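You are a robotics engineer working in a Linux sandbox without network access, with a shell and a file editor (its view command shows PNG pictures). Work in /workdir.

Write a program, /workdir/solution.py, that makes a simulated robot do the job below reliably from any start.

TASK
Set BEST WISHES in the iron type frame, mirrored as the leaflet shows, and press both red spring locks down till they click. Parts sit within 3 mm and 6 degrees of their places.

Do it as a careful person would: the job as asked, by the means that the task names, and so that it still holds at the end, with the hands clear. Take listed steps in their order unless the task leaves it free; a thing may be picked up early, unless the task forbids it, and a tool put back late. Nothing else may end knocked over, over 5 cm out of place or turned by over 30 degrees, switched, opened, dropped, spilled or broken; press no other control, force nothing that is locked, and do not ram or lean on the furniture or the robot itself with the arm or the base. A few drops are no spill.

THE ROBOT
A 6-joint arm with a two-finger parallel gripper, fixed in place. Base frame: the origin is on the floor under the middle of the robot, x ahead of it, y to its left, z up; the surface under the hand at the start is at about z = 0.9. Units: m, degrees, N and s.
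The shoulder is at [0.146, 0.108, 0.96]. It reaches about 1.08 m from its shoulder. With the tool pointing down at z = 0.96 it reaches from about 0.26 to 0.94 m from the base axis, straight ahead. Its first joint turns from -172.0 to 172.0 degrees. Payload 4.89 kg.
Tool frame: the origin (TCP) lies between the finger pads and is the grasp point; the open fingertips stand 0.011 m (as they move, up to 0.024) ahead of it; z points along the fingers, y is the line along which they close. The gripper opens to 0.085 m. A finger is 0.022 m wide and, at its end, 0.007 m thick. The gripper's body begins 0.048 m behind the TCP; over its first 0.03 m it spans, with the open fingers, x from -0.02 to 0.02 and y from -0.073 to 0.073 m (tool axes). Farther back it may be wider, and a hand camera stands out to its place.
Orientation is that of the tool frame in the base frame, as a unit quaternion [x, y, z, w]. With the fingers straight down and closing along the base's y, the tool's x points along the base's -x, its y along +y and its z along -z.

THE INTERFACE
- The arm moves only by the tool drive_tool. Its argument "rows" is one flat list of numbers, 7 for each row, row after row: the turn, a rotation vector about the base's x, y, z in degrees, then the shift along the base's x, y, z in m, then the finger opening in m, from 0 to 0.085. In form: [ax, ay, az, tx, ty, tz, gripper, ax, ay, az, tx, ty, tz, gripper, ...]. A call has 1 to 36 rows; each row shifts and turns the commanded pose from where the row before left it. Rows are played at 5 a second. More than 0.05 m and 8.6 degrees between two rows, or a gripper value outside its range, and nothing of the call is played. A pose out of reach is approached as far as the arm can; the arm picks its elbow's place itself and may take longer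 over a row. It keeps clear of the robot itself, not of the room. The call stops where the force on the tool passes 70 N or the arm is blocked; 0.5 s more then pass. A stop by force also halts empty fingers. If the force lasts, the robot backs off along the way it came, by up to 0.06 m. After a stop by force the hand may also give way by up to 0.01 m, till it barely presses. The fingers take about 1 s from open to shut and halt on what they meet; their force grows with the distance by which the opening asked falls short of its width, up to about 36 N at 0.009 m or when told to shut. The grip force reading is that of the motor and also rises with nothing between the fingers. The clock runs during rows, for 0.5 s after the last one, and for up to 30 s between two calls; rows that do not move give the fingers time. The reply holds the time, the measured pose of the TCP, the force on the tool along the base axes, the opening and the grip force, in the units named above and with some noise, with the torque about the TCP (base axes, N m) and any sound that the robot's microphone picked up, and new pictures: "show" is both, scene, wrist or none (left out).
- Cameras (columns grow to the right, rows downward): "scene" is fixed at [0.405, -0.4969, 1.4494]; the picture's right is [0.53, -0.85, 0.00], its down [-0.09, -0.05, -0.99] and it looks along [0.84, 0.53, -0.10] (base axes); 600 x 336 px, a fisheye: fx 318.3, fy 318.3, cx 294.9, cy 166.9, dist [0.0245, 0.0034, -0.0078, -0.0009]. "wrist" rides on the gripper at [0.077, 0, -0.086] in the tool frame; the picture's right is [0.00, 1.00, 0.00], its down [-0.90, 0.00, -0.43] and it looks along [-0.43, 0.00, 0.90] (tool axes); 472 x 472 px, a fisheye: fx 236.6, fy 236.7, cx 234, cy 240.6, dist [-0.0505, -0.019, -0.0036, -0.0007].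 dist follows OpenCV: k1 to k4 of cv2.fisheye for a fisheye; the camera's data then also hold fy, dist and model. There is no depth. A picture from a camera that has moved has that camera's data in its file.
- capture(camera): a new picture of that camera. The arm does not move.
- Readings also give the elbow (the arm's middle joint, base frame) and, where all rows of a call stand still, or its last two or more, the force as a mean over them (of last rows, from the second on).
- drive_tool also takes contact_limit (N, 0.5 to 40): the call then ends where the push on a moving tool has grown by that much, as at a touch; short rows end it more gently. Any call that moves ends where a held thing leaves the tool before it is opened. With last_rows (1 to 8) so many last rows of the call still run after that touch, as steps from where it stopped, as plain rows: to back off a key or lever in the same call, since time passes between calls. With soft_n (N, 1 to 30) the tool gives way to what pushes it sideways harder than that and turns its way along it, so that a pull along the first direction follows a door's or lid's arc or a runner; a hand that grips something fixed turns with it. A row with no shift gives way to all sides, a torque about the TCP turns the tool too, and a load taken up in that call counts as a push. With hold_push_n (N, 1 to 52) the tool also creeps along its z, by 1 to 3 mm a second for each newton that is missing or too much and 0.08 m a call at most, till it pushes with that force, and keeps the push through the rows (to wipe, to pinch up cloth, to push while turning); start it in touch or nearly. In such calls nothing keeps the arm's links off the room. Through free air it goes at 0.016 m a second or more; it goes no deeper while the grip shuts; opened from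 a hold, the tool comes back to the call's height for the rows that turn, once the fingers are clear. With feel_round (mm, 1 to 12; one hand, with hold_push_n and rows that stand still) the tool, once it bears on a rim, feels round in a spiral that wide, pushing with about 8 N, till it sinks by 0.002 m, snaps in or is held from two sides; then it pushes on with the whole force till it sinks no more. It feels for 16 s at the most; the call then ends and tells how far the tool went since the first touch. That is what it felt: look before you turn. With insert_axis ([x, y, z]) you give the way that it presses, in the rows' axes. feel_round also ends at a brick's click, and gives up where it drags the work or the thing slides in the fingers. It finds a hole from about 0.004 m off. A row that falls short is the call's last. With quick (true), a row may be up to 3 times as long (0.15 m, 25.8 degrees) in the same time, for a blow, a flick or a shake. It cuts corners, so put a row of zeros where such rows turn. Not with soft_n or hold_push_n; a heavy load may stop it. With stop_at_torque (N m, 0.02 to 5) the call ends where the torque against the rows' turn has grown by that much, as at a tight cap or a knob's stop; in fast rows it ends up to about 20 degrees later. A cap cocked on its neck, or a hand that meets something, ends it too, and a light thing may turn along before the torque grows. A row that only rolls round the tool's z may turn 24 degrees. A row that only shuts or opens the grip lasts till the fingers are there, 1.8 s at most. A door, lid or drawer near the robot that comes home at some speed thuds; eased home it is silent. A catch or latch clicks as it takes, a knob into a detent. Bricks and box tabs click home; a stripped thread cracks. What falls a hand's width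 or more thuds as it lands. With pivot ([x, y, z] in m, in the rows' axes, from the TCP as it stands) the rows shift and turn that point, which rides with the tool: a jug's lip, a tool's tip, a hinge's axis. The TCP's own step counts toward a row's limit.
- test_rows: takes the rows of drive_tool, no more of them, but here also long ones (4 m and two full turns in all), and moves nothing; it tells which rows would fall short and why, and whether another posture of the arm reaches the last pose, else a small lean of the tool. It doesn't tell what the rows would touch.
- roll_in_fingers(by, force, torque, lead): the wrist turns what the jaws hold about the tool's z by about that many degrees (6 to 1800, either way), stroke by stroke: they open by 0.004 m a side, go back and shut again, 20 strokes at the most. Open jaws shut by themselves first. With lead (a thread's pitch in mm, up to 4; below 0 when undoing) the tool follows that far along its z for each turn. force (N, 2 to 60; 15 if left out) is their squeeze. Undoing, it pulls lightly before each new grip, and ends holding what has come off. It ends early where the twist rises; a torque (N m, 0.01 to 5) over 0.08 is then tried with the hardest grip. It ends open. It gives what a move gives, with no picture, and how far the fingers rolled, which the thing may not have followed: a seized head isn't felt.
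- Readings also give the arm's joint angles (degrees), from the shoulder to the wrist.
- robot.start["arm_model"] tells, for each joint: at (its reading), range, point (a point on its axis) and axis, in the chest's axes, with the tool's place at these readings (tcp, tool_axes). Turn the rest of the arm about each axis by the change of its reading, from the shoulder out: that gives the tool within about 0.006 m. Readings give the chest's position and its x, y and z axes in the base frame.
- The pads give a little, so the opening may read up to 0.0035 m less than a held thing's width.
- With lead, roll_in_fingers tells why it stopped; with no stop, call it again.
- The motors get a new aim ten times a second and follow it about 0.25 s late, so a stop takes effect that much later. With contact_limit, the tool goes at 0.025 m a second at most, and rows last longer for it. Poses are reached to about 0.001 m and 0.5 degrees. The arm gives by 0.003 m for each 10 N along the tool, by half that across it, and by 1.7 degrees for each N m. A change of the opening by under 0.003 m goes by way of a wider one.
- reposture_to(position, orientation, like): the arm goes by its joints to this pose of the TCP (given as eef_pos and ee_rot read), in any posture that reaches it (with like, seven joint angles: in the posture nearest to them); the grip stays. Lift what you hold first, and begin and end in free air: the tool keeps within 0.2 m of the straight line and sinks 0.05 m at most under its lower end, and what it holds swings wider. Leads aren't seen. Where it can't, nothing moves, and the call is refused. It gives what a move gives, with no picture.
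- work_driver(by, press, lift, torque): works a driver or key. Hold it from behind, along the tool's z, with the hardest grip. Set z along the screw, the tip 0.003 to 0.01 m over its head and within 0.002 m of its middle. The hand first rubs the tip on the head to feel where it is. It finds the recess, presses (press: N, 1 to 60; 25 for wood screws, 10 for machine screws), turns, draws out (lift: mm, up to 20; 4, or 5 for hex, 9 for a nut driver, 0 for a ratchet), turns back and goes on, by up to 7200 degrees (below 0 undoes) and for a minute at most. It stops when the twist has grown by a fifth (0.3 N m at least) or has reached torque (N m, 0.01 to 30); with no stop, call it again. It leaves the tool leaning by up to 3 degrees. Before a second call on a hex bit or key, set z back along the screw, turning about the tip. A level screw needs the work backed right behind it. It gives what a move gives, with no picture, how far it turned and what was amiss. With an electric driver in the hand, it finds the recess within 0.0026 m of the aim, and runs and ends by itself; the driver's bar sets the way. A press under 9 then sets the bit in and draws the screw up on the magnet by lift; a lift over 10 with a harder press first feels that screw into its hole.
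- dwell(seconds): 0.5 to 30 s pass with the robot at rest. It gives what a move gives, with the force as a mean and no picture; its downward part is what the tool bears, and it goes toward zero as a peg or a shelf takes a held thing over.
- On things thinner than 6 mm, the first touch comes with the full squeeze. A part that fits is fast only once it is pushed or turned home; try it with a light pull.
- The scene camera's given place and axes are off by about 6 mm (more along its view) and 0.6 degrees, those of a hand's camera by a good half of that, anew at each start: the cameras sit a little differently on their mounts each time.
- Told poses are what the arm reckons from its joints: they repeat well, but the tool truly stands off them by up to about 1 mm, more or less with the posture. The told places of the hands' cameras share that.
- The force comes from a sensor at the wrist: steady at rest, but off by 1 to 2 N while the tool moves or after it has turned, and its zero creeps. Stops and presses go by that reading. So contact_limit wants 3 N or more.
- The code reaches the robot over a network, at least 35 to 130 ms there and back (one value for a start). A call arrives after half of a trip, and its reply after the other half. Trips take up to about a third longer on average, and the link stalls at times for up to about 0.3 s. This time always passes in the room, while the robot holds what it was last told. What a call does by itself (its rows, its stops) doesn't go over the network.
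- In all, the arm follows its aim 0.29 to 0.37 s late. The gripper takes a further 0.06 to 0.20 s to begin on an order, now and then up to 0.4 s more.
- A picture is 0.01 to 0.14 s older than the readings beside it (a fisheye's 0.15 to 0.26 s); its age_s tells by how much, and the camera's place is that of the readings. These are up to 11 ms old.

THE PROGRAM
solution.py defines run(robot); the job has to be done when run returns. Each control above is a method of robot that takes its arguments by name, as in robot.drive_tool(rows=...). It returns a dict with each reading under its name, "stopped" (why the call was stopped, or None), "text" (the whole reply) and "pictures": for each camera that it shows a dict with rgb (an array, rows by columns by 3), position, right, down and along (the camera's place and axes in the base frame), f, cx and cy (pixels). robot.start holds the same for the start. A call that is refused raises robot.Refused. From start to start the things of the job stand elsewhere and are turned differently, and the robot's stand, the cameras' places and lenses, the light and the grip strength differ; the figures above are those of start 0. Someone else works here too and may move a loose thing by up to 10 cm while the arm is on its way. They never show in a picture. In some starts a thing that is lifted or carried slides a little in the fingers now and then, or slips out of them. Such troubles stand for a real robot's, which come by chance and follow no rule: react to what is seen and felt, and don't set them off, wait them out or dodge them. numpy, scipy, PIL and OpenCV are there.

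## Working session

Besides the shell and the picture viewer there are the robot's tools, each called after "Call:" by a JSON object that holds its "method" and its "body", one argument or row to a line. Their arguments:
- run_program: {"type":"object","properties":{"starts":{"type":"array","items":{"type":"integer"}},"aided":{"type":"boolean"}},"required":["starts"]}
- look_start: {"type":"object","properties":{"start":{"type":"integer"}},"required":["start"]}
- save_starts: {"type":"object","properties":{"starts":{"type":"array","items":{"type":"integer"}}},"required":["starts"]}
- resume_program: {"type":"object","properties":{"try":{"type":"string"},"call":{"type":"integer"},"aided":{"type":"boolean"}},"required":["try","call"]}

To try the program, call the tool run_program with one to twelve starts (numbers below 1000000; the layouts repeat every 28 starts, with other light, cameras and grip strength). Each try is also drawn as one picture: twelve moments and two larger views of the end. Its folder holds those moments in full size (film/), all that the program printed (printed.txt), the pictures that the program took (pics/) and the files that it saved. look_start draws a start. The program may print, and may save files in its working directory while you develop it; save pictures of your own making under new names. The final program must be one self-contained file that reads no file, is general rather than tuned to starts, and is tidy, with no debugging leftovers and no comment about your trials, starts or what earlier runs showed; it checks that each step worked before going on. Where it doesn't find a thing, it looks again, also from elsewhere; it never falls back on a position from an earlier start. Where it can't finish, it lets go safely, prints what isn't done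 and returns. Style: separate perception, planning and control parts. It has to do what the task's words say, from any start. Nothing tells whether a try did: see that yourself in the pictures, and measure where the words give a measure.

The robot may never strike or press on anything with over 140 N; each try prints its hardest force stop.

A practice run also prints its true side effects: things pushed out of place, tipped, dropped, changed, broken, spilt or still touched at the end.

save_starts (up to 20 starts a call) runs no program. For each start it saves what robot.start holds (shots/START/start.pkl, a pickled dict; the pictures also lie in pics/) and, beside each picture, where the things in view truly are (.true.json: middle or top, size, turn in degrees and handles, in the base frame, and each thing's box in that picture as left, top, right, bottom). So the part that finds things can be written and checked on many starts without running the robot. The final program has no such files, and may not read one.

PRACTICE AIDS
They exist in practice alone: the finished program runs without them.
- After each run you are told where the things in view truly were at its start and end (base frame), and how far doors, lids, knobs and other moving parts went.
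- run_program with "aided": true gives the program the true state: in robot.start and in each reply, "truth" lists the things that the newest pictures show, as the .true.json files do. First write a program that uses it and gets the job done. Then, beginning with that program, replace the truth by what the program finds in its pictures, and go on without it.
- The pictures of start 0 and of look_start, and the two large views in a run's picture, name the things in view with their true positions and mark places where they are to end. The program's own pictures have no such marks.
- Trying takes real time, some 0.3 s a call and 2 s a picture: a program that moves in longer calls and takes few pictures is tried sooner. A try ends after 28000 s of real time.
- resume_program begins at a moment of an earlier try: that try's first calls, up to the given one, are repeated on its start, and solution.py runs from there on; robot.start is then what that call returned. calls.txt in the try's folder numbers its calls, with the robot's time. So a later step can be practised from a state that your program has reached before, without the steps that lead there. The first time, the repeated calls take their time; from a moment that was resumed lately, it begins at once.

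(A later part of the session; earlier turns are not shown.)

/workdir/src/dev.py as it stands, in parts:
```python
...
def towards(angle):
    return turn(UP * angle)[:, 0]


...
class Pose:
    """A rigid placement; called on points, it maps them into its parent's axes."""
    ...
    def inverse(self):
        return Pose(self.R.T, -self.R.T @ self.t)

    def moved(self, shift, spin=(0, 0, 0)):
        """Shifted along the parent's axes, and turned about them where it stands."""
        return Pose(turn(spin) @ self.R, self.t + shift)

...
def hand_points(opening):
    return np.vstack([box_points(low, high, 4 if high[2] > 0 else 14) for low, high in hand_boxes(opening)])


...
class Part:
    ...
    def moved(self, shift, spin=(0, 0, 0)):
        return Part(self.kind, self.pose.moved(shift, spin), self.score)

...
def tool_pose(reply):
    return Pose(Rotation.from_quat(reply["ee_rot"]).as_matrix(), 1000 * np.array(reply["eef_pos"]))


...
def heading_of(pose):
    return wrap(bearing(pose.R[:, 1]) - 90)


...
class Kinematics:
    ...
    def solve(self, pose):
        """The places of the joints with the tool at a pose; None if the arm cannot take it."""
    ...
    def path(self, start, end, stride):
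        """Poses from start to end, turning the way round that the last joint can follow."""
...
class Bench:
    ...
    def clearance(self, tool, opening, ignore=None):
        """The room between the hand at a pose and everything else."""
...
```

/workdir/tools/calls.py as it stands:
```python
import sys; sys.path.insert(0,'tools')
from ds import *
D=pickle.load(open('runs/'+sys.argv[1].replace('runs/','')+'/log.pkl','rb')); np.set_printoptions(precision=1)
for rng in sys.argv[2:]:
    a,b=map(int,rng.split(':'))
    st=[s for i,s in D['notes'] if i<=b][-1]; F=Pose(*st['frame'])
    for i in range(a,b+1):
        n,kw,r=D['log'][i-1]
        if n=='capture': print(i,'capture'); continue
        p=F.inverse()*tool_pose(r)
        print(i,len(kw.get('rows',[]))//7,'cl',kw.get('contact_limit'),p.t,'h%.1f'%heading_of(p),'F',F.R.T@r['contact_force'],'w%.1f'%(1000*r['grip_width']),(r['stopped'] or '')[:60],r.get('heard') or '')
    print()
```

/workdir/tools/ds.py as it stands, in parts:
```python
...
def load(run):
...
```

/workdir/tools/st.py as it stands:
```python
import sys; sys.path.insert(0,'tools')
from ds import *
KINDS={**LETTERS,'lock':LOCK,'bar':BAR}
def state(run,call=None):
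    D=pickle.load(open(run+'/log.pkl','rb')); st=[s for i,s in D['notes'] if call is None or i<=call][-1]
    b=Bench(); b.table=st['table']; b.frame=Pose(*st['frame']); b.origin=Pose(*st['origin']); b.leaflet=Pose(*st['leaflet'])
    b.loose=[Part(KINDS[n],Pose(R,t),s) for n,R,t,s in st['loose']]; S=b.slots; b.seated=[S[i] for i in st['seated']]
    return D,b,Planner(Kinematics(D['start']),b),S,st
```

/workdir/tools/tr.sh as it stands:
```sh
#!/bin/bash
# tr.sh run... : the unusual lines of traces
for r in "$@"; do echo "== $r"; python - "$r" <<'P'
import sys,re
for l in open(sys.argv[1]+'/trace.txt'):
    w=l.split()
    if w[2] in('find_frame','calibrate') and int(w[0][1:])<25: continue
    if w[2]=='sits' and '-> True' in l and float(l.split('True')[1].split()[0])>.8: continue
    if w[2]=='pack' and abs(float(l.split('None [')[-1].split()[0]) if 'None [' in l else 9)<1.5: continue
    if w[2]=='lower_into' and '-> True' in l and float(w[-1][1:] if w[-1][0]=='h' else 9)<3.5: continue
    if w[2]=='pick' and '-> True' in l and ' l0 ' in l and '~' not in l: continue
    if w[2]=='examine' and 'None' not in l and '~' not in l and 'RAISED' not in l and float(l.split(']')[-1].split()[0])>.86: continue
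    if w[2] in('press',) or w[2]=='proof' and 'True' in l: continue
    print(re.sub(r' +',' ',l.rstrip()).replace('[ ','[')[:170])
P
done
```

```bash
cd /workdir; tools/tr.sh runs/030_start10 | head -90; cat tools/ds.py
```

```text
== runs/030_start10
c64 t109 take_stock . -> None | **BEEHILOSSSTWbll cpu62
c73 t155 ! None INJECTED: the held thing left the tool [-21.9 -98.7 73.1]
c86 t172 search_round bar . -> None | **BEEHILOSSSTWbll cpu7
c170 t309 ! None INJECTED: the held thing left the tool [125.5 55. 82.9]
c183 t325 search_round E . -> None | *BEEHILOSSWll cpu9
c229 t399 examine *[-4.5 102. 11.5] 0.94 64.1 -> None
c241 t419 search_round * . -> None | *EHILOSSWll cpu13
c300 t522 sits E[-30.6 -16.9 24.5] 0.00 . -> True 0.80 [-0.1 0.4 0. ] -0.1
c327 t565 pick G(S[-298.7 -0.7 11.5] 0.95 h1 l-15 w21) -> True w20.8
c332 t573 put_down [-55.3 -120. 35.5] -> S[-59.7 -120. 11.4] 0.90
c341 t586 ! None INJECTED: the held thing left the tool [-60.1 -104.4 82.1]
c367 t655 examine_all_round S~[-44.3 -100.2 6.2] 0.00 . -> S~[-43.1 -100. 7.2] 0.92 fit 0.97
c367 t655 examine S~[-44.3 -100.2 6.2] 0.00 -135.3 -> S~[-43.1 -100. 7.2] 0.92 cpu3
c367 t655 search_round S . -> None S~[-43.1 -100. 7.2] 0.92 | ILOSWll cpu38
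c380 t690 examine_all_round S~[-43.1 -100. 7.2] 0.92 . -> S~[-43.2 -99.9 7.1] 0.93 fit 0.94 cpu3
c380 t690 examine S~[-43.1 -100. 7.2] 0.92 63.1 -> S~[-43.2 -99.9 7.1] 0.93 cpu4
c384 t705 pick G(S~[-43.2 -99.9 7.1] 0.93 h-162 l40 w21) -> True w20.8
c389 t715 put_down [-99.8 -120. 25.2] -> S[-80.6 -120. 11.7] 0.90
c426 t776 sits I[9.9 -16.9 24.5] 0.00 . -> True 0.80 [-1.2 0.2 0. ] 0.4
c441 t804 pack W[25. -16.9 24.5] 0.00 -> None [-2.2 -0.4 2.5]
c449 t813 sits E[-30.6 -16.9 24.5] 0.00 . -> False 0.41 [-3.9 2.1 -13.3] -1.9
c473 t882 examine_all_round E~~[-42.6 -55. 25.1] 0.00 . -> E~~[-42.7 -55. 25.1] 0.00 fit 1.00
c473 t882 examine E~~[-42.6 -55. 25.1] 0.00 -135.0 -> E~~[-42.7 -55. 25.1] 0.00
c473 t882 search_round E . -> None E~~[-42.7 -55. 25.1] 0.00 | EHLOSWll cpu48
c473 t882 proof -> False cpu50
c486 t907 put_down [-79. -120. 39.3] -> W[-80.1 -120. 10.2] 0.90
c500 t933 put_down [5. -120. 39.3] -> S[-0.7 -120. 9. ] 0.90
c504 t942 examine H[-17.9 -17.4 24.5] 0.93 -45.6 -> None
c516 t957 search_round H . -> None L[53.2 17.8 11.5] 0.81 E~~[-42.7 -55. 25.1] 0.00 | EHLLOSWll cpu7
c519 t973 pick G(H[-18.4 -17.2 24.5] 0.88 h90 l0 w16) -> False w22.4
c531 t996 examine_all_round E~~[-42.7 -55. 25.1] 0.00 . -> E~~[-42.5 -55.1 25.3] 0.00 fit 1.02
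c531 t996 examine E~~[-42.7 -55. 25.1] 0.00 -63.3 -> E~~[-42.5 -55.1 25.3] 0.00 cpu4
c536 t1013 pick G(E~~[-42.5 -55.1 25.3] 0.00 h-109 l0 w13) -> True w13.2
c541 t1021 put_down [-40. -190. 36.5] -> E~~[-40. -184.6 12.1] 0.90
c548 t1037 pick G(H[-18.5 -17.6 24.5] 0.90 h-91 l0 w16) -> False w21.6
c560 t1063 examine_all_round E~~[-40. -184.6 12.1] 0.90 . -> E~~[-40.1 -184.5 11.9] 0.00 fit 0.87 cpu4
c560 t1063 examine E~~[-40. -184.6 12.1] 0.90 45.1 -> E~~[-40.1 -184.5 11.9] 0.00 cpu4
c564 t1075 pick G(E~~[-40.1 -184.5 11.9] 0.00 h-1 l-50 w21) -> True w21.2
c569 t1084 put_down [-53.7 -184. 26.7] -> E~[-40.1 -184. 6.7] 0.90
c582 t1111 examine_all_round E~[-40.1 -184. 6.7] 0.90 . -> E~[-40.3 -184.1 6.5] 0.83 fit 0.94 cpu3
c582 t1111 examine E~[-40.1 -184. 6.7] 0.90 -134.9 -> E~[-40.3 -184.1 6.5] 0.83 cpu4
c586 t1122 pick G(E~[-40.3 -184.1 6.5] 0.83 h0 l-50 w21) -> True w21.2
c591 t1132 put_down [-58.7 -184. 26.7] -> E[-40.4 -184. 11.2] 0.90
c619 t1172 lower_into E[-30.6 -16.9 24.5] 0.00 -> False h29.6
c624 t1180 put_down [-33.6 -184. 39.5] -> E[-40. -184. 11.5] 0.90
c624 t1180 put_aside -> E[-40. -184. 11.5] 0.90
c652 t1215 lower_into E[-30.6 -16.9 24.5] 0.00 -> False h29.3
c657 t1224 put_down [-34.5 -184. 39. ] -> E[-40. -184. 11.5] 0.90
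c657 t1224 put_aside -> E[-40. -184. 11.5] 0.90
c685 t1259 lower_into E[-30.6 -16.9 24.5] 0.00 -> False h29.3
c690 t1268 put_down [-34.2 -184. 39.5] -> E[-40. -184. 11.5] 0.90
c690 t1268 put_aside -> E[-40. -184. 11.5] 0.90
c718 t1302 lower_into E[-30.6 -16.9 24.5] 0.00 -> False h29.5
c723 t1311 put_down [-34.2 -184. 40.2] -> E[-40. -184. 11.5] 0.90
c723 t1311 put_aside -> E[-40. -184. 11.5] 0.90
c751 t1346 lower_into E[-30.6 -16.9 24.5] 0.00 -> False h29.1
c756 t1355 put_down [-34.7 -184. 39.7] -> E[-40. -184. 11.5] 0.90
c756 t1355 put_aside -> E[-40. -184. 11.5] 0.90
c784 t1390 lower_into E[-30.6 -16.9 24.5] 0.00 -> False h29.7
c789 t1398 put_down [-34.9 -184. 39.7] -> E[-40. -184. 11.5] 0.90
c789 t1398 put_aside -> E[-40. -184. 11.5] 0.90
c817 t1433 lower_into E[-30.6 -16.9 24.5] 0.00 -> False h29.2
c822 t1442 put_down [-35.4 -184. 39.1] -> E[-40. -184. 11.5] 0.90
c822 t1442 put_aside -> E[-40. -184. 11.5] 0.90
c850 t1477 lower_into E[-30.6 -16.9 24.5] 0.00 -> False h29.5
c855 t1486 put_down [-34.2 -184. 39.3] -> E[-40. -184. 11.5] 0.90
c855 t1486 put_aside -> E[-40. -184. 11.5] 0.90
c883 t1521 lower_into E[-30.6 -16.9 24.5] 0.00 -> False h29.2
c888 t1530 put_down [-34.1 -184. 38.7] -> E[-40. -184. 11.5] 0.90
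c888 t1530 put_aside -> E[-40. -184. 11.5] 0.90
c916 t1564 lower_into E[-30.6 -16.9 24.5] 0.00 -> False h29.5
c921 t1573 put_down [-34.5 -184. 39.3] -> E[-40. -184. 11.5] 0.90
c921 t1573 put_aside -> E[-40. -184. 11.5] 0.90
c949 t1608 lower_into E[-30.6 -16.9 24.5] 0.00 -> False h29.4
c954 t1616 put_down [-34.4 -184. 39.2] -> E[-40. -184. 11.5] 0.90
c954 t1616 put_aside -> E[-40. -184. 11.5] 0.90
c982 t1651 lower_into E[-30.6 -16.9 24.5] 0.00 -> False h29.8
c987 t1660 put_down [-34.3 -184. 38.8] -> E[-40. -184. 11.5] 0.90
c987 t1660 put_aside -> E[-40. -184. 11.5] 0.90
import sys; sys.path.insert(0,'src')
from dev import *
import pickle,glob,os,time
np.set_printoptions(suppress=True,linewidth=200,precision=2,floatmode='fixed')
def kname(n):
    if 'diamond' in n: return '*'
    if n.startswith('letter'): return n[7].upper()
    return {'spring lock':'lock','spacing bar':'bar'}.get(n)
def load(run):
    D=pickle.load(open(run+'/log.pkl','rb')); L=D['log']
    tags={i-1:a[0] for i,a in D['notes']}
    reps=[];last=D['start'];T={}
    for i,(n,kw,r) in enumerate(L):
        last={**last,**r}
        if n=='capture': reps.append((tags.get(i),last))
    for r in [D['start']]+[r for _,r in reps]:
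        for t in r.get('truth',[]):
            T[(t['name'],tuple(t['centre']))]=t
    m=View(D['start']).mount
    if not os.path.exists(run+'/cal.pkl'):
        V=[View(r,m) for t,r in reps if t=='calib']
        F,sc=search_frame(V[0],900.); F=fit_frame(V[0],F,(20,8,3)); F.t[2]=900
        m,F,_=calibrate(V,F); pickle.dump((m,F.t,F.yaw),open(run+'/cal.pkl','wb'))
    m,Ft,Fy=pickle.load(open(run+'/cal.pkl','rb'))
    return [View(r,m) for t,r in reps if t in('calib','survey')],Pose.level(Ft,Fy),list(T.values())
RUNS=sorted(glob.glob('runs/00[78]_start*'),key=lambda s:int(s.split('start')[1]))
def captures(run):
    D=pickle.load(open(run+'/log.pkl','rb')); last=D['start']; C=[]
    for i,(n,kw,r) in enumerate(D['log']):
        last={**last,**r}
        if n=='capture': C.append(dict(last,call=i+1))
    return D,C
```

```bash
cd /workdir; tools/tr.sh runs/030_start18 | head -70
```

```text
== runs/030_start18
c60 t84 take_stock . -> None | **BEEHILOSSSTWbll cpu55
c69 t129 ! None INJECTED: the held thing left the tool [63.2 -119.5 72.2]
c82 t143 search_round bar . -> None | **BEEHILOSSSTWbll cpu8
c86 t155 examine bar[75.3 -131.1 7.5] 0.93 156.5 -> None
c100 t185 search_round bar . -> None | **BEEHILOSSSTWbll cpu8
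c150 t262 ! None INJECTED: the held thing left the tool [48.9 84.7 83. ]
c163 t278 search_round T . -> None | *BEEHILOSSSTWll cpu12
c208 t356 ! None INJECTED: the held thing left the tool [101.4 -20.4 83. ]
c233 t419 examine_all_round E~~[115.4 -72. 12.2] 0.00 . -> E~~[115.3 -72.1 11.7] 0.00 fit 0.94 cpu3
c233 t419 examine E~~[115.4 -72. 12.2] 0.00 -135.2 -> E~~[115.3 -72.1 11.7] 0.00 cpu4
c233 t419 search_round E . -> None E~~[115.3 -72.1 11.7] 0.00 | *BEEHILOSSWll cpu53
c317 t549 examine_all_round E~~[115.3 -72.1 11.7] 0.00 . -> E~~[115.5 -72. 12.1] 0.00 fit 0.95
c317 t549 examine E~~[115.3 -72.1 11.7] 0.00 -90.0 -> E~~[115.5 -72. 12.1] 0.00 cpu3
c321 t557 pick G(E~~[115.5 -72. 12.1] 0.00 h-45 l0 w21) -> True w20.8
c327 t572 put_down [40. -120. 36.3] -> E~~[40. -120.2 11.9] 0.90
c339 t600 examine_all_round E~~[40. -120.2 11.9] 0.90 . -> E~~[40. -121.1 12. ] 0.00 fit 0.85
c339 t600 examine E~~[40. -120.2 11.9] 0.90 -134.9 -> E~~[40. -121.1 12. ] 0.00 cpu3
c343 t610 pick G(E~~[40. -121.1 12. ] 0.00 h-1 l-50 w13) -> True w12.8
c348 t620 put_down [26.2 -120. 26.9] -> E~[39.8 -120. 11. ] 0.90
c360 t643 examine_all_round E~[39.8 -120. 11. ] 0.90 . -> E~[40.1 -119.5 10.3] 0.91 fit 0.85 cpu3
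c360 t643 examine E~[39.8 -120. 11. ] 0.90 -134.9 -> E~[40.1 -119.5 10.3] 0.91 cpu4
c364 t653 pick G(E~[40.1 -119.5 10.3] 0.91 h-1 l-50 w13) -> True w12.8
c369 t662 put_down [25.2 -120. 26.9] -> E[39.4 -120. 12. ] 0.90
c459 t813 pack W[25. -16.9 24.5] 0.00 -> None [-1.6 0.2 2.2]
c493 t856 ! None stopped in row 1: the held thing left the tool; th [-50.3 -174.3 62.6]
c493 t856 put_down [-74.6 -120. 37.3] RAISED Slip()
c493 t856 put_aside RAISED Slip()
c518 t907 examine_all_round lock~~[-48.8 -149.9 10.1] 0.00 . -> lock~[-47.9 -150.4 10.4] 1.00 fit 0.88
c518 t907 examine lock~~[-48.8 -149.9 10.1] 0.00 -135.1 -> lock~[-47.9 -150.4 10.4] 1.00 cpu3
c518 t907 search_round lock . -> None lock~[-47.9 -150.4 10.4] 1.00 L[50. 3. 15.5] 0.80 | LLOl cpu18
c530 t934 examine_all_round lock~[-47.9 -150.4 10.4] 1.00 . -> lock~[-47.9 -149.9 10.4] 1.00 fit 0.89
c530 t934 examine lock~[-47.9 -150.4 10.4] 1.00 -61.9 -> lock~[-47.9 -149.9 10.4] 1.00 cpu3
c534 t946 pick G(lock~[-47.9 -149.9 10.4] 1.00 h73 l-50 w14) -> True w14.0
c539 t955 put_down [-80. -134.8 26.9] -> lock[-80. -119.7 10.1] 0.90
c548 t970 ! None INJECTED: the held thing left the tool [-14.7 -47.2 80.9]
c574 t1035 examine_all_round lock~~[-38.4 -85.5 10. ] 0.00 . -> lock~[-38.2 -85.6 10.6] 0.99 fit 0.90
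c574 t1035 examine lock~~[-38.4 -85.5 10. ] 0.00 -135.1 -> lock~[-38.2 -85.6 10.6] 0.99 cpu3
c574 t1035 search_round lock . -> None lock~[-38.2 -85.6 10.6] 0.99 L[50. 3. 15.5] 0.80 | LLOl cpu43
c587 t1071 examine_all_round lock~[-38.2 -85.6 10.6] 0.99 . -> lock~[-38.9 -85.5 10.6] 0.99 fit 0.90
c587 t1071 examine lock~[-38.2 -85.6 10.6] 0.99 131.6 -> lock~[-38.9 -85.5 10.6] 0.99 cpu4
c592 t1089 pick G(lock~[-38.9 -85.5 10.6] 0.99 h-92 l-50 w14) -> True w14.0
c597 t1101 put_down [-25.2 -120. 26.9] -> lock[-40.5 -120. 10.8] 0.90
c611 t1122 close_up lock[43.5 -16.9 23.5] 0.00 -> None
c616 t1128 close_up lock[43.5 -16.9 23.5] 0.00 -> None
c621 t1134 close_up lock[43.5 -16.9 23.5] 0.00 -> None
c626 t1140 close_up lock[43.5 -16.9 23.5] 0.00 -> None
c631 t1146 close_up lock[43.5 -16.9 23.5] 0.00 -> None
c636 t1153 close_up lock[43.5 -16.9 23.5] 0.00 -> None
c637 t1154 lower_into lock[43.5 -16.9 23.5] 0.00 -> False h29.7
c642 t1161 put_down [-35. -120. 37.1] -> lock[-40. -120. 10.5] 0.90
c642 t1161 put_aside -> lock[-40. -120. 10.5] 0.90
c656 t1178 close_up lock[43.5 -16.9 23.5] 0.00 -> None
c661 t1184 close_up lock[43.5 -16.9 23.5] 0.00 -> None
c666 t1190 close_up lock[43.5 -16.9 23.5] 0.00 -> None
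c671 t1196 close_up lock[43.5 -16.9 23.5] 0.00 -> None
c676 t1202 close_up lock[43.5 -16.9 23.5] 0.00 -> None
c681 t1208 close_up lock[43.5 -16.9 23.5] 0.00 -> None
c682 t1209 lower_into lock[43.5 -16.9 23.5] 0.00 -> False h30.0
c687 t1217 put_down [-75.7 -120. 37.3] -> lock[-80. -120. 10.5] 0.90
c687 t1217 put_aside -> lock[-80. -120. 10.5] 0.90
c701 t1234 close_up lock[43.5 -16.9 23.5] 0.00 -> None
c706 t1240 close_up lock[43.5 -16.9 23.5] 0.00 -> None
c711 t1246 close_up lock[43.5 -16.9 23.5] 0.00 -> None
c716 t1252 close_up lock[43.5 -16.9 23.5] 0.00 -> None
c721 t1258 close_up lock[43.5 -16.9 23.5] 0.00 -> None
c726 t1264 close_up lock[43.5 -16.9 23.5] 0.00 -> None
c727 t1265 lower_into lock[43.5 -16.9 23.5] 0.00 -> False h29.5
c732 t1273 put_down [-75.2 -120. 38.2] -> lock[-80. -120. 10.5] 0.90
c732 t1273 put_aside -> lock[-80. -120. 10.5] 0.90
```

```bash
cd /workdir; cat > tools/truth.py <<'E'
import sys; sys.path.insert(0,'tools')
from ds import *
# truth.py run a:b : changes in the truth (frame-origin coords)
D=pickle.load(open('runs/'+sys.argv[1]+'/log.pkl','rb')); np.set_printoptions(precision=1)
a,b=map(int,sys.argv[2].split(':'))
O=Pose(*[s for i,s in D['notes'] if s['origin']][-1]['origin'])
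prev={}
for i,(n,kw,r) in enumerate(D['log'],1):
    T=r.get('truth')
    if not T: continue
    for t in T:
        k=t.get('id') or t['name']
        c=O.inverse()(1000*np.array(t.get('centre') or t.get('top')))
        key=(t['name'],)
        old=prev.setdefault(key,[])
        if not any(np.linalg.norm(c-o)<0.7 for o in old):
            old.append(c)
            if a<=i<=b: print(i,t['name'],c,{k:v for k,v in t.items() if k in('turn','yaw','turn_deg','size')})
E
python tools/truth.py 030_start10 280:460; python - <<'E'
import pickle
D=pickle.load(open('/workdir/runs/030_start10/log.pkl','rb'))
print(D['start']['truth'][:3])
E
```

```text
285 letter e block [191.5 -89.7  39.8] {'size': [0.013, 0.021, 0.023], 'yaw': 133.0}
286 letter e block [-29.7   0.4  54.8] {'size': [0.013, 0.021, 0.023], 'yaw': -136.0}
288 letter e block [-26.1 -17.3  54.8] {'size': [0.013, 0.021, 0.023], 'yaw': -136.0}
289 letter e block [-26.1 -17.3  40.8] {'size': [0.013, 0.021, 0.023], 'yaw': -135.0}
290 letter e block [-26.9 -16.6  40.8] {'size': [0.013, 0.021, 0.023], 'yaw': -136.0}
291 letter e block [-26.1 -17.3  41.8] {'size': [0.013, 0.021, 0.023], 'yaw': -136.0}
292 letter e block [-26.1 -15.9  40.8] {'size': [0.013, 0.021, 0.023], 'yaw': -135.0}
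295 letter e block [-26.9 -16.6  26.8] {'size': [0.013, 0.021, 0.023], 'yaw': -135.0}
296 letter e block [-31.1 -16.6  26.8] {'size': [0.013, 0.021, 0.023], 'yaw': -135.0}
296 letter s block [-44.5 -17.3  24.8] {'size': [0.014, 0.021, 0.023], 'yaw': 45.0}
297 letter e block [-31.1 -16.6  24.8] {'size': [0.013, 0.021, 0.023], 'yaw': -135.0}
298 letter e block [-30.4 -15.9  24.8] {'size': [0.013, 0.021, 0.023], 'yaw': -134.0}
307 letter h block [-185.1   58.6   15.8] {'size': [0.016, 0.021, 0.023], 'yaw': 22.0}
308 letter h block [-185.1   58.6   39.8] {'size': [0.016, 0.021, 0.023], 'yaw': 22.0}
309 letter h block [19.1 -0.4 54.8] {'size': [0.016, 0.021, 0.023], 'yaw': -135.0}
310 letter h block [19.8  0.3 54.8] {'size': [0.016, 0.021, 0.023], 'yaw': -135.0}
311 letter h block [-12.0 -17.3  54.8] {'size': [0.016, 0.021, 0.023], 'yaw': -135.0}
312 letter h block [-12.0 -15.9  40.8] {'size': [0.016, 0.021, 0.023], 'yaw': -135.0}
313 letter h block [-12.7 -16.6  41.8] {'size': [0.016, 0.021, 0.023], 'yaw': -135.0}
314 letter h block [-12.0 -17.3  27.8] {'size': [0.016, 0.021, 0.023], 'yaw': -135.0}
315 letter h block [-16.2 -17.3  26.8] {'size': [0.016, 0.021, 0.023], 'yaw': -135.0}
316 letter h block [-17.0 -16.6  24.8] {'size': [0.016, 0.021, 0.023], 'yaw': -135.0}
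317 letter h block [-16.2 -17.3  24.8] {'size': [0.016, 0.021, 0.023], 'yaw': -135.0}
326 letter s block [-299.1   -1.4   11.8] {'size': [0.014, 0.021, 0.023], 'yaw': 46.0}
327 letter s block [-295.5   -2.1   36.8] {'size': [0.014, 0.021, 0.023], 'yaw': 46.0}
328 letter s block [ -59.5 -119.8   23.8] {'size': [0.014, 0.021, 0.023], 'yaw': 45.0}
329 letter s block [ -59.5 -119.8   11.8] {'size': [0.014, 0.021, 0.023], 'yaw': 45.0}
340 letter s block [ -59.5 -119.8   36.8] {'size': [0.014, 0.021, 0.023], 'yaw': 45.0}
341 letter s block [ -42.5 -100.0    6.8] {'size': [0.014, 0.021, 0.023], 'yaw': -117.0}
368 letter h block [-16.2 -15.9  24.8] {'size': [0.016, 0.021, 0.023], 'yaw': -135.0}
381 spacing bar [-0.7 -0.4 19.8] {'size': [0.112, 0.012, 0.015], 'yaw': -135.0}
381 letter e block [-42.5 -54.7  24.8] {'size': [0.013, 0.021, 0.023], 'yaw': -153.0}
381 letter h block [-14.8 -17.3  24.8] {'size': [0.016, 0.021, 0.023], 'yaw': -135.0}
381 letter s block [-41.7 -17.3  24.8] {'size': [0.014, 0.021, 0.023], 'yaw': 40.0}
383 letter s block [ -43.2 -100.7    6.8] {'size': [0.014, 0.021, 0.023], 'yaw': 35.0}
384 letter s block [-34.0 -97.2  31.8] {'size': [0.014, 0.021, 0.023], 'yaw': 36.0}
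385 letter s block [ -80.0 -120.5   23.8] {'size': [0.014, 0.021, 0.023], 'yaw': 45.0}
386 letter s block [ -80.0 -120.5   11.8] {'size': [0.014, 0.021, 0.023], 'yaw': 44.0}
397 letter s block [ -80.0 -120.5   36.8] {'size': [0.014, 0.021, 0.023], 'yaw': 45.0}
398 letter s block [21.3  0.3 54.8] {'size': [0.014, 0.021, 0.023], 'yaw': -135.0}
400 letter s block [  2.8 -16.6  54.8] {'size': [0.014, 0.021, 0.023], 'yaw': -136.0}
401 letter s block [  2.8 -18.0  41.8] {'size': [0.014, 0.021, 0.023], 'yaw': -135.0}
402 letter s block [  2.8 -16.6  40.8] {'size': [0.014, 0.021, 0.023], 'yaw': -135.0}
403 letter s block [  2.8 -16.6  26.8] {'size': [0.014, 0.021, 0.023], 'yaw': -135.0}
404 letter s block [ -1.4 -16.6  26.8] {'size': [0.014, 0.021, 0.023], 'yaw': -135.0}
405 letter s block [ -1.4 -16.6  24.8] {'size': [0.014, 0.021, 0.023], 'yaw': -135.0}
406 letter b block [12.8 17.3 24.8] {'size': [0.015, 0.021, 0.023], 'yaw': -135.0}
409 green swatch card [ 549.3 -158.0   14.8] {'size': [0.15, 0.059, 0.003], 'yaw': -135.0}
409 front cover [550.1 -66.8  15.8] {'size': [0.15, 0.052, 0.004], 'yaw': -135.0}
416 letter i block [ 359.8 -125.3   36.8] {'size': [0.008, 0.021, 0.023], 'yaw': -4.0}
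417 letter i block [-33.9   0.4  54.8] {'size': [0.008, 0.021, 0.023], 'yaw': -135.0}
419 letter i block [ 14.2 -16.6  54.8] {'size': [0.008, 0.021, 0.023], 'yaw': -135.0}
420 letter i block [ 14.9 -15.9  41.8] {'size': [0.008, 0.021, 0.023], 'yaw': -135.0}
421 letter i block [ 14.9 -15.9  26.8] {'size': [0.008, 0.021, 0.023], 'yaw': -135.0}
422 letter s block [ -2.1 -15.9  24.8] {'size': [0.014, 0.021, 0.023], 'yaw': -135.0}
422 letter h block [-17.7 -17.3  24.8] {'size': [0.016, 0.021, 0.023], 'yaw': -135.0}
422 letter i block [  9.2 -15.9  27.8] {'size': [0.008, 0.021, 0.023], 'yaw': -135.0}
423 letter i block [  9.2 -15.9  24.8] {'size': [0.008, 0.021, 0.023], 'yaw': -135.0}
424 letter i block [  8.5 -16.6  24.8] {'size': [0.008, 0.021, 0.023], 'yaw': -135.0}
434 letter w block [  38.0 -190.6   36.8] {'size': [0.022, 0.021, 0.023], 'yaw': 112.0}
435 letter w block [24.1  1.7 54.8] {'size': [0.022, 0.021, 0.023], 'yaw': -134.0}
437 letter w block [ 29.7 -16.7  54.8] {'size': [0.022, 0.021, 0.023], 'yaw': -135.0}
438 letter w block [ 29.0 -17.4  40.8] {'size': [0.022, 0.021, 0.023], 'yaw': -135.0}
439 letter w block [ 29.7 -16.7  40.8] {'size': [0.022, 0.021, 0.023], 'yaw': -135.0}
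440 letter w block [ 29.7 -16.7  26.8] {'size': [0.022, 0.021, 0.023], 'yaw': -135.0}
441 letter s block [ -2.8 -16.6  24.8] {'size': [0.014, 0.021, 0.023], 'yaw': -135.0}
441 letter w block [ 22.6 -16.6  26.8] {'size': [0.022, 0.021, 0.023], 'yaw': -135.0}
442 letter w block [ 22.6 -16.6  24.8] {'size': [0.022, 0.021, 0.023], 'yaw': -135.0}
[{'name': 'spacing bar', 'centre': [0.661, 0.052, 0.907], 'size': [0.112, 0.012, 0.015], 'yaw': -141.0, 'tilt': 0, 'foot_top_z': [0.9, 0.915]}, {'name': 'diamond block', 'centre': [0.788, 0.201, 0.916], 'size': [0.015, 0.021, 0.023], 'yaw': 154.0, 'tilt': 0, 'foot_top_z': [0.904, 0.927]}, {'name': 'letter t block', 'centre': [0.487, 0.005, 0.912], 'size': [0.014, 0.021, 0.023], 'yaw': -111.0, 'tilt': 0, 'foot_top_z': [0.9, 0.923]}]
```

```bash
cd /workdir; sed -n '/^c29[0-9]/,/^c449/p' runs/030_start10/trace.txt | cut -c1-170; echo; sed -n '/^c4[0-9][0-9]/p' runs/030_start18/trace.txt | cut -c1-170
```

```text
c295 t515 lower_into E[-30.6 -16.9  24.5] 0.00 -> True h1.8 
c296 t517 pack E[-30.6 -16.9  24.5] 0.00 -> None [-0.7  0.6  1.9] 
c300 t522 sits E[-30.6 -16.9  24.5] 0.00 . -> True 0.80 [-0.1  0.4  0. ] -0.1 
c304 t526 examine H[-185.5   59.4   15.5] 0.94 22.2 -> H[-185.4   59.5   15.5] 0.95  
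c308 t532 pick G(H[-185.4   59.5   15.5] 0.95 h157 l0 w21) -> True w21.2 
c314 t545 lower_into H[-16.1 -16.9  24.5] 0.00 -> True h2.7 
c315 t546 pack H[-16.1 -16.9  24.5] 0.00 -> None [-0.6 -0.9  3. ] 
c319 t552 sits H[-16.1 -16.9  24.5] 0.00 . -> True 0.89 [ 0.1 -0.   0. ] -0.4 
c323 t557 examine S[-298.7   -0.6   11.5] 0.94 -133.6 -> S[-298.7   -0.7   11.5] 0.95  
c327 t565 pick G(S[-298.7   -0.7   11.5] 0.95 h1 l-15 w21) -> True w20.8 
c332 t573 put_down [ -55.3 -120.    35.5] -> S[ -59.7 -120.    11.4] 0.90  
c336 t577 examine S[ -59.7 -120.    11.4] 0.90 -134.9 -> S[ -59.9 -120.1   11.5] 0.96  
c340 t583 pick G(S[ -59.9 -120.1   11.5] 0.96 h-1 l0 w21) -> True w20.8 
c341 t586    ! None INJECTED: the held thing left the tool [ -60.1 -104.4   82.1]
c367 t655 examine_all_round S~[ -44.3 -100.2    6.2] 0.00 . -> S~[ -43.1 -100.     7.2] 0.92 fit 0.97 
c367 t655 examine S~[ -44.3 -100.2    6.2] 0.00 -135.3 -> S~[ -43.1 -100.     7.2] 0.92  cpu3
c367 t655 search_round S . -> None S~[ -43.1 -100.     7.2] 0.92 | ILOSWll cpu38
c380 t690 examine_all_round S~[ -43.1 -100.     7.2] 0.92 . -> S~[-43.2 -99.9   7.1] 0.93 fit 0.94 cpu3
c380 t690 examine S~[ -43.1 -100.     7.2] 0.92 63.1 -> S~[-43.2 -99.9   7.1] 0.93  cpu4
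c384 t705 pick G(S~[-43.2 -99.9   7.1] 0.93 h-162 l40 w21) -> True w20.8 
c389 t715 put_down [ -99.8 -120.    25.2] -> S[ -80.6 -120.    11.7] 0.90  
c393 t720 examine S[ -80.6 -120.    11.7] 0.90 45.1 -> S[ -80.3 -120.    11.5] 0.91  
c397 t726 pick G(S[ -80.3 -120.    11.5] 0.91 h-179 l0 w21) -> True w21.2 
c403 t739 lower_into S[ -1.2 -16.9  24.5] 0.00 -> True h2.7 
c404 t741 pack S[ -1.2 -16.9  24.5] 0.00 -> None [-0.6  0.5  2.2] 
c408 t746 sits S[ -1.2 -16.9  24.5] 0.00 . -> True 0.95 [-0.8  0.5  0. ] -0.8 
c412 t751 examine I[ 361.1 -124.1   11.5] 0.95 174.9 -> I[ 360.9 -124.7   11.5] 0.90  
c416 t757 pick G(I[ 360.9 -124.7   11.5] 0.90 h-49 l0 w21) -> True w20.8 
c421 t770 lower_into I[  9.9 -16.9  24.5] 0.00 -> True h2.7 
c422 t772 pack I[  9.9 -16.9  24.5] 0.00 -> None [-1.1  0.3  2.6] 
c426 t776 sits I[  9.9 -16.9  24.5] 0.00 . -> True 0.80 [-1.2  0.2  0. ] 0.4 
c430 t781 examine W[  38.6 -190.6   11.5] 0.94 112.6 -> W[  38.1 -190.5   11.5] 0.91  
c434 t787 pick G(W[  38.1 -190.5   11.5] 0.91 h-113 l0 w21) -> True w20.8 
c440 t802 lower_into W[ 25.  -16.9  24.5] 0.00 -> True h2.3 
c441 t804 pack W[ 25.  -16.9  24.5] 0.00 -> None [-2.2 -0.4  2.5] 
c445 t808 sits W[ 25.  -16.9  24.5] 0.00 . -> True 0.86 [-1.6  0.5  0. ] -0.2 
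c449 t813 sits *[-43.5  16.9  24.5] 0.00 . -> True 0.95 [ 0.1 -0.4  0.3] -0.4 

c404 t729 lower_into H[-16.1 -16.9  24.5] 0.00 -> True h2.3 
c405 t731 pack H[-16.1 -16.9  24.5] 0.00 -> None [-0.6 -0.2  2.9] 
c409 t734 sits H[-16.1 -16.9  24.5] 0.00 . -> True 0.94 [1.4 0.  0. ] -1.3 
c413 t738 examine S[ -45.6 -133.4   11.5] 0.95 177.9 -> S[ -45.6 -133.4   11.5] 0.95  
c417 t744 pick G(S[ -45.6 -133.4   11.5] 0.95 h-46 l0 w21) -> True w21.2 
c422 t756 lower_into S[ -1.2 -16.9  24.5] 0.00 -> True h3.1 
c423 t758 pack S[ -1.2 -16.9  24.5] 0.00 -> None [-0.1 -0.1  2.5] 
c427 t763 sits S[ -1.2 -16.9  24.5] 0.00 . -> True 0.94 [-0.   0.4  0. ] 0.7 
c431 t772 examine I[291.5 -85.2  15.5] 0.94 134.9 -> I[288.9 -85.4  11.5] 0.91  
c435 t778 pick G(I[288.9 -85.4  11.5] 0.91 h-91 l0 w21) -> True w20.8 
c440 t786 lower_into I[  9.9 -16.9  24.5] 0.00 -> True h2.1 
c441 t788 pack I[  9.9 -16.9  24.5] 0.00 -> None [-0.3  0.2  2.1] 
c445 t792 sits I[  9.9 -16.9  24.5] 0.00 . -> True 0.94 [-0.7  0.4  0. ] 0.2 
c449 t796 examine W[-186.5   66.    15.5] 0.96 -78.1 -> W[-186.4   66.1   15.5] 0.93  
c453 t802 pick G(W[-186.4   66.1   15.5] 0.93 h56 l0 w21) -> True w21.2 
c458 t811 lower_into W[ 25.  -16.9  24.5] 0.00 -> True h2.4 
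c459 t813 pack W[ 25.  -16.9  24.5] 0.00 -> None [-1.6  0.2  2.2] 
c463 t817 sits W[ 25.  -16.9  24.5] 0.00 . -> True 0.93 [-0.  -0.1  0. ] 0.1 
c467 t822 sits *[-43.5  16.9  24.5] 0.00 . -> True 0.95 [-0.2 -0.1  0.3] -0.0 
c467 t822 sits T[-28.7  16.9  24.5] 0.00 . -> True 0.93 [-0.1  0.5  0.5] -0.3 
c467 t822 sits S[-14.6  16.9  24.5] 0.00 . -> True 0.95 [-0.1  0.2  0.3] 0.4 
c467 t822 sits E[-1.1 16.9 24.5] 0.00 . -> True 0.93 [-0.   0.   0.5] -0.0 
c467 t822 sits B[12.8 16.9 24.5] 0.00 . -> True 0.94 [ 0.1 -0.1  0.5] 1.3 
c467 t822 sits *[27.8 16.9 24.5] 0.00 . -> True 0.95 [ 0.5 -0.2  0.3] 0.5 
c467 t822 sits S[-44.  -16.9  24.5] 0.00 . -> True 0.95 [-0.4 -0.   0.1] 0.3 
c467 t822 sits E[-30.6 -16.9  24.5] 0.00 . -> True 0.97 [-0.3  0.5  0.3] 0.1 
c467 t822 sits H[-16.1 -16.9  24.5] 0.00 . -> True 0.97 [-0.3  0.2  0.3] 0.3 
c467 t822 sits S[ -1.2 -16.9  24.5] 0.00 . -> True 0.97 [-0.3  0.2  0.1] 0.3 
c467 t822 sits I[  9.9 -16.9  24.5] 0.00 . -> True 0.96 [-0.3  0.1  0.4] -0.1 
c467 t822 sits W[ 25.  -16.9  24.5] 0.00 . -> True 0.94 [-0.4 -0.2  0.3] 0.4 
c467 t822 proof -> True  
c471 t828 examine lock[-22.6  98.8  10.5] 0.95 38.8 -> lock[-22.4  98.8  10.5] 0.96  
c475 t834 pick G(lock[-22.4  98.8  10.5] 0.96 h175 l0 w21) -> True w20.8 
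c480 t841 lower_into lock[43.2 16.9 23.5] 0.00 -> True h2.8 
c484 t845 sits lock[43.2 16.9 23.5] 0.00 . -> True 0.95 [ 0.2 -0.1  0. ] -0.3 
c488 t849 examine lock[ -56.  -173.3   10.5] 0.91 36.1 -> lock[ -55.6 -173.4   10.5] 0.96  
c492 t854 pick G(lock[ -55.6 -173.4   10.5] 0.96 h170 l0 w21) -> True w12.0 
c493 t856    ! None stopped in row 1: the held thing left the tool; th [ -50.3 -174.3   62.6]
c493 t856 put_down [ -74.6 -120.    37.3] RAISED Slip()
c493 t856 put_aside RAISED Slip()
```

```bash
cd /workdir; python tools/truth.py 030_start18 484:612; python tools/calls.py 030_start18 488:494 601:612
```

```text
491 spring lock [ -55.6 -173.5   10.9] {'size': [0.014, 0.021, 0.021], 'yaw': -145.0}
492 spring lock [ -49.3 -153.0   10.9] {'size': [0.014, 0.021, 0.021], 'yaw': -153.0}
493 spring lock [ -47.8 -150.2    9.9] {'size': [0.014, 0.021, 0.021], 'yaw': -153.0}
534 spring lock [ -44.3 -139.6   35.9] {'size': [0.014, 0.021, 0.021], 'yaw': -152.0}
535 spring lock [ -81.7 -119.0   21.9] {'size': [0.014, 0.021, 0.021], 'yaw': -134.0}
536 spring lock [ -79.6 -119.7   10.9] {'size': [0.014, 0.021, 0.021], 'yaw': -135.0}
538 spring lock [ -79.6 -119.7    9.9] {'size': [0.014, 0.021, 0.021], 'yaw': -135.0}
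547 spring lock [ -79.6 -119.7   35.9] {'size': [0.014, 0.021, 0.021], 'yaw': -135.0}
548 spring lock [-39.2 -85.1   9.9] {'size': [0.014, 0.021, 0.021], 'yaw': -137.0}
588 diamond block [-43.3  16.7  24.9] {'size': [0.015, 0.021, 0.023], 'yaw': -135.0}
588 letter s block [  0.5 -17.3  24.9] {'size': [0.014, 0.021, 0.023], 'yaw': -135.0}
588 letter s block [-43.4 -17.2  24.9] {'size': [0.014, 0.021, 0.023], 'yaw': 46.0}
588 letter i block [  6.8 -32.2  32.9] {'size': [0.008, 0.021, 0.023], 'yaw': -12.0}
588 letter w block [ 37.2 -17.4  24.9] {'size': [0.022, 0.021, 0.023], 'yaw': -137.0}
592 spring lock [-39.3 -96.4  34.9] {'size': [0.014, 0.021, 0.021], 'yaw': -137.0}
593 spring lock [ -41.4 -121.2   22.9] {'size': [0.014, 0.021, 0.021], 'yaw': 135.0}
594 spring lock [ -40.7 -120.5   10.9] {'size': [0.014, 0.021, 0.021], 'yaw': 135.0}
596 spring lock [ -40.7 -120.5    9.9] {'size': [0.014, 0.021, 0.021], 'yaw': 135.0}
605 spring lock [ -40.7 -120.5   34.9] {'size': [0.014, 0.021, 0.021], 'yaw': 135.0}
606 letter s block [ -0.3 -16.6  24.9] {'size': [0.014, 0.021, 0.023], 'yaw': -134.0}
606 letter i block [ 18.8 -18.7  28.9] {'size': [0.008, 0.021, 0.023], 'yaw': 15.0}
606 letter w block [ 39.3 -16.7  24.9] {'size': [0.022, 0.021, 0.023], 'yaw': -135.0}
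606 spring lock [21.0  0.3 53.9] {'size': [0.014, 0.021, 0.021], 'yaw': 45.0}
608 spring lock [ 43.6 -16.7  53.9] {'size': [0.014, 0.021, 0.021], 'yaw': 45.0}
609 spring lock [ 42.9 -17.4  46.9] {'size': [0.014, 0.021, 0.021], 'yaw': 45.0}
610 spring lock [ 50.0 -17.4  53.9] {'size': [0.014, 0.021, 0.021], 'yaw': 45.0}
611 spring lock [ 50.7 -16.7  46.9] {'size': [0.014, 0.021, 0.021], 'yaw': 45.0}
612 spring lock [ 50.7 -16.7  53.9] {'size': [0.014, 0.021, 0.021], 'yaw': 45.0}
488 capture
489 3 cl None [ -49.9 -175.1   53.0] h170.4 F [ 0.1  0.0 -0.8] w32.4  
490 4 cl 6 [ -49.8 -174.5   37.2] h169.9 F [-0.2 -0.4 -0.3] w32.4  
491 1 cl None [ -49.8 -174.6   37.3] h169.9 F [ 0.3 -0.3  0.0] w20.4  
492 1 cl None [ -49.7 -174.7   62.9] h169.9 F [ 0.6 -0.9 -0.1] w12.0  
493 5 cl None [ -49.7 -174.6   62.6] h169.9 F [ 0.3 -0.3  0.3] w0.0 stopped in row 1: the held thing left the tool; the commande 
494 1 cl None [ -49.7 -174.9   88.0] h169.9 F [-0.3 -0.1 -0.8] w0.0  

601 capture
602 3 cl None [ -40.2 -115.5   54.1] h89.8 F [ 4.9  1.6 -6.8] w32.0  
603 5 cl 6 [ -40.1 -115.8   37.1] h89.8 F [ 0.0 -0.3 -0.5] w32.0  
604 1 cl None [ -40.1 -115.8   37.1] h89.8 F [ 0.5 -0.2 -0.5] w20.4  
605 1 cl None [ -40.0 -115.9   61.8] h89.8 F [ 0.1  0.1 -1.0] w20.4  
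606 15 cl None [25.9  0.4 80.3] h-0.3 F [ 1.9  1.2 -5.2] w20.4  
607 capture
608 2 cl None [ 48.4 -16.7  80.1] h-0.4 F [ 2.3  1.9 -4.6] w20.4  
609 4 cl 6 [ 47.5 -17.4  72.9] h-0.4 F [ 0.2 -0.1  0.6] w20.4 stopped in row 4: the force on the tool changed by as much a 
610 1 cl None [ 54.8 -17.2  80.1] h-0.4 F [-0.5 -0.2 -0.4] w20.4  
611 9 cl 6 [ 55.6 -16.7  73.1] h-0.4 F [ 0.2 -0.1  0.7] w20.4 stopped in row 7: the force on the tool changed by as much a 
612 1 cl None [ 55.6 -16.9  79.9] h-0.4 F [ 0.2  0.4 -0.2] w20.4  
```

```bash
cd /workdir; python tools/calls.py 030_start10 378:384; cat > tools/pathgap.py <<'E'
import sys; sys.path.insert(0,'tools')
from st import *
run='runs/'+sys.argv[1]; c=int(sys.argv[2]); np.set_printoptions(precision=1)
D,b,pl,S,st=state(run,c)
prev=[r for n,kw,r in D['log'][:c-1] if n!='capture'][-1]
p=tool_pose(prev); rows=np.reshape(D['log'][c-1][1]['rows'],(-1,7))
for r in rows:
    p=p.moved(r[3:6]*1000,r[:3]); q=b.frame.inverse()*p
    pts=q(hand_points(round(r[6]*1000))); lo=pts[pts[:,2].argmin()]
    j=pl.kinematics.solve(p)
    print(q.t,'h%.0f'%heading_of(q),'lean %.0f'%np.degrees(np.arcsin(p.R[:,2]@towards(heading_of(p)))),'op %.0f'%(r[6]*1000),'clr %.1f'%b.clearance(p,r[6]*1000),'low',lo, None if j is None else b.frame.inverse()(j[3:5]).ravel())
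E
python tools/pathgap.py 030_start10 381
```

```text
378 36 cl None [-7.6  2.8 51.3] h-11.7 F [ 0.2 -0.1 -0.1] w85.2  
379 2 cl None [-7.6  2.9 51.6] h-11.6 F [-0.1 -0.2 -0.1] w85.2  
380 capture
381 35 cl None [-23.2 -94.5  43.2] h-162.1 F [ 1.7  0.3 -2.7] w31.6  
382 5 cl 6 [-30.2 -95.9  26.1] h-161.7 F [ 0.2  0.1 -0.3] w31.6  
383 1 cl None [-30.2 -95.9  26.3] h-161.6 F [ 0.1 -0.4  0.0] w20.8  
384 1 cl None [-21.3 -93.1  51.1] h-161.6 F [ 0.0  0.0 -1.0] w20.8  

[-7.6  2.9 54.2] h-12 lean 0 op 32 clr -4.3 low [-22.9 -17.4  31.7] [152.4 -20.1 296.1  42.9 -84.4 296.1]
[-8.1 -0.2 54.4] h-5 lean 1 op 32 clr -4.2 low [-20.6 -22.1  31.7] [146.9 -21.1 297.5  38.0 -86.5 297.5]
[-8.6 -3.2 54.7] h1 lean 3 op 32 clr -4.3 low [-18.0 -26.4  31.7] [141.3 -23.1 298.4  33.1 -89.6 298.4]
[-9.2 -6.2 54.9] h8 lean 4 op 32 clr -4.1 low [-15.4 -30.2  31.7] [136.0 -26.2 298.8  28.5 -94.0 298.8]
[-9.7 -9.2 55.1] h15 lean 5 op 32 clr -3.4 low [-12.6 -33.7  31.8] [131.0 -30.5 298.7  24.3 -99.4 298.7]
[-10.2 -12.2  55.3] h21 lean 6 op 32 clr -2.9 low [ -9.9 -36.7  31.8] [ 126.6  -35.7  298.0   20.7 -106.0  298.0]
[-10.8 -15.3  55.5] h28 lean 8 op 32 clr -1.8 low [ -7.2 -39.3  31.8] [ 122.9  -42.0  296.7   17.9 -113.5  296.7]
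[-11.3 -18.3  55.7] h34 lean 9 op 32 clr -2.4 low [ -4.6 -41.4  31.8] [ 120.1  -49.1  294.8   15.9 -121.8  294.8]
[-11.8 -21.3  55.9] h41 lean 10 op 32 clr -4.0 low [ -2.1 -43.2  31.9] [ 118.3  -57.0  292.4   15.0 -130.9  292.4]
[-12.4 -24.3  56.1] h47 lean 11 op 32 clr -4.0 low [  0.2 -44.6  31.9] [ 117.7  -65.5  289.4   15.1 -140.4  289.4]
[-12.9 -27.3  56.3] h54 lean 13 op 32 clr -3.9 low [  2.2 -45.6  32.0] [ 118.3  -74.5  285.8   16.4 -150.3  285.8]
[-13.4 -30.4  56.4] h60 lean 14 op 32 clr -3.0 low [  3.9 -46.3  32.0] [ 120.2  -83.7  281.7   18.9 -160.3  281.7]
[-14.0 -33.4  56.6] h67 lean 15 op 32 clr -1.9 low [  5.3 -46.8  32.1] [ 123.4  -92.9  277.1   22.5 -170.2  277.1]
[-14.5 -36.4  56.8] h74 lean 16 op 32 clr -0.7 low [  6.3 -47.0  32.1] [ 127.8 -102.1  272.0   27.3 -179.7  272.0]
[-15.0 -39.4  56.9] h80 lean 18 op 32 clr 0.7 low [  6.9 -47.0  32.2] [ 133.4 -110.8  266.8   33.0 -188.6  266.8]
[-15.6 -42.4  57.1] h87 lean 19 op 32 clr 2.3 low [  7.2 -47.0  32.3] [ 140.2 -119.1  261.3   39.8 -196.8  261.3]
[-16.1 -45.5  57.2] h93 lean 20 op 32 clr 4.1 low [  7.0 -46.8  32.4] [ 148.1 -126.7  255.7   47.4 -204.1  255.7]
[-16.6 -48.5  57.3] h100 lean 21 op 32 clr 6.0 low [  6.3 -46.7  32.4] [ 157.1 -133.5  250.2   55.9 -210.2  250.2]
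[-17.2 -51.5  57.5] h106 lean 23 op 32 clr 5.3 low [  5.3 -46.5  32.5] [ 166.9 -139.4  244.8   65.0 -215.1  244.8]
[-17.7 -54.5  57.6] h113 lean 24 op 32 clr 5.9 low [  3.8 -46.5  32.6] [ 177.4 -144.2  239.6   74.5 -218.7  239.6]
[-18.2 -57.5  57.7] h119 lean 25 op 32 clr 6.3 low [  2.0 -46.7  32.7] [ 188.6 -148.1  234.7   84.5 -220.9  234.6]
[-18.8 -60.6  57.8] h126 lean 26 op 32 clr 7.5 low [ -0.2 -47.0  32.8] [ 199.9 -150.6  230.7   94.5 -221.5  230.7]
[-19.3 -63.6  57.9] h133 lean 28 op 32 clr 9.2 low [ -2.8 -47.6  32.9] [ 211.5 -152.1  227.0  104.6 -220.7  227.0]
[-19.8 -66.6  58.0] h139 lean 29 op 32 clr 11.4 low [ -5.7 -48.5  33.1] [ 223.0 -152.4  224.0  114.4 -218.4  223.9]
[-20.4 -69.6  58.1] h146 lean 30 op 32 clr 13.4 low [ -8.8 -49.7  33.2] [ 234.1 -151.4  221.7  123.9 -214.7  221.6]
[-20.9 -72.6  58.2] h152 lean 31 op 32 clr 14.5 low [-12.2 -51.3  33.3] [ 244.5 -149.2  220.2  132.8 -209.6  220.1]
[-21.4 -75.6  58.2] h159 lean 33 op 32 clr 16.1 low [-15.7 -53.2  33.4] [ 254.0 -145.7  219.6  140.8 -203.2  219.6]
[-22.0 -78.7  58.3] h165 lean 34 op 32 clr 18.0 low [-19.3 -55.6  33.6] [ 262.3 -140.8  220.1  147.7 -195.5  220.0]
[-22.5 -81.7  58.3] h172 lean 35 op 32 clr 20.4 low [-23.1 -58.4  33.7] [ 269.2 -134.5  221.7  153.4 -186.7  221.6]
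[-23.0 -84.7  58.4] h178 lean 36 op 32 clr 20.8 low [-26.8 -61.6  33.8] [ 274.3 -126.8  224.3  157.5 -176.6  224.3]
[-23.6 -87.7  58.4] h-175 lean 38 op 32 clr 21.0 low [-30.5 -65.2  34.0] [ 277.6 -117.4  228.5  159.9 -165.3  228.4]
[-24.1 -90.7  58.5] h-168 lean 39 op 32 clr 21.6 low [-34.0 -69.3  34.1] [ 278.7 -106.3  233.7  160.5 -152.7  233.7]
[-24.6 -93.8  58.5] h-162 lean 40 op 32 clr 23.0 low [ -23.2 -117.5   34.3] [ 277.5  -93.4  239.9  158.9 -138.8  239.9]
[-24.6 -93.8  42.9] h-162 lean 40 op 32 clr 10.4 low [ -23.2 -117.5   18.6] [ 277.5  -93.4  224.2  158.9 -138.8  224.2]
[-24.6 -93.8  42.9] h-162 lean 40 op 32 clr 10.4 low [ -23.2 -117.5   18.6] [ 277.5  -93.4  224.2  158.9 -138.8  224.2]
```

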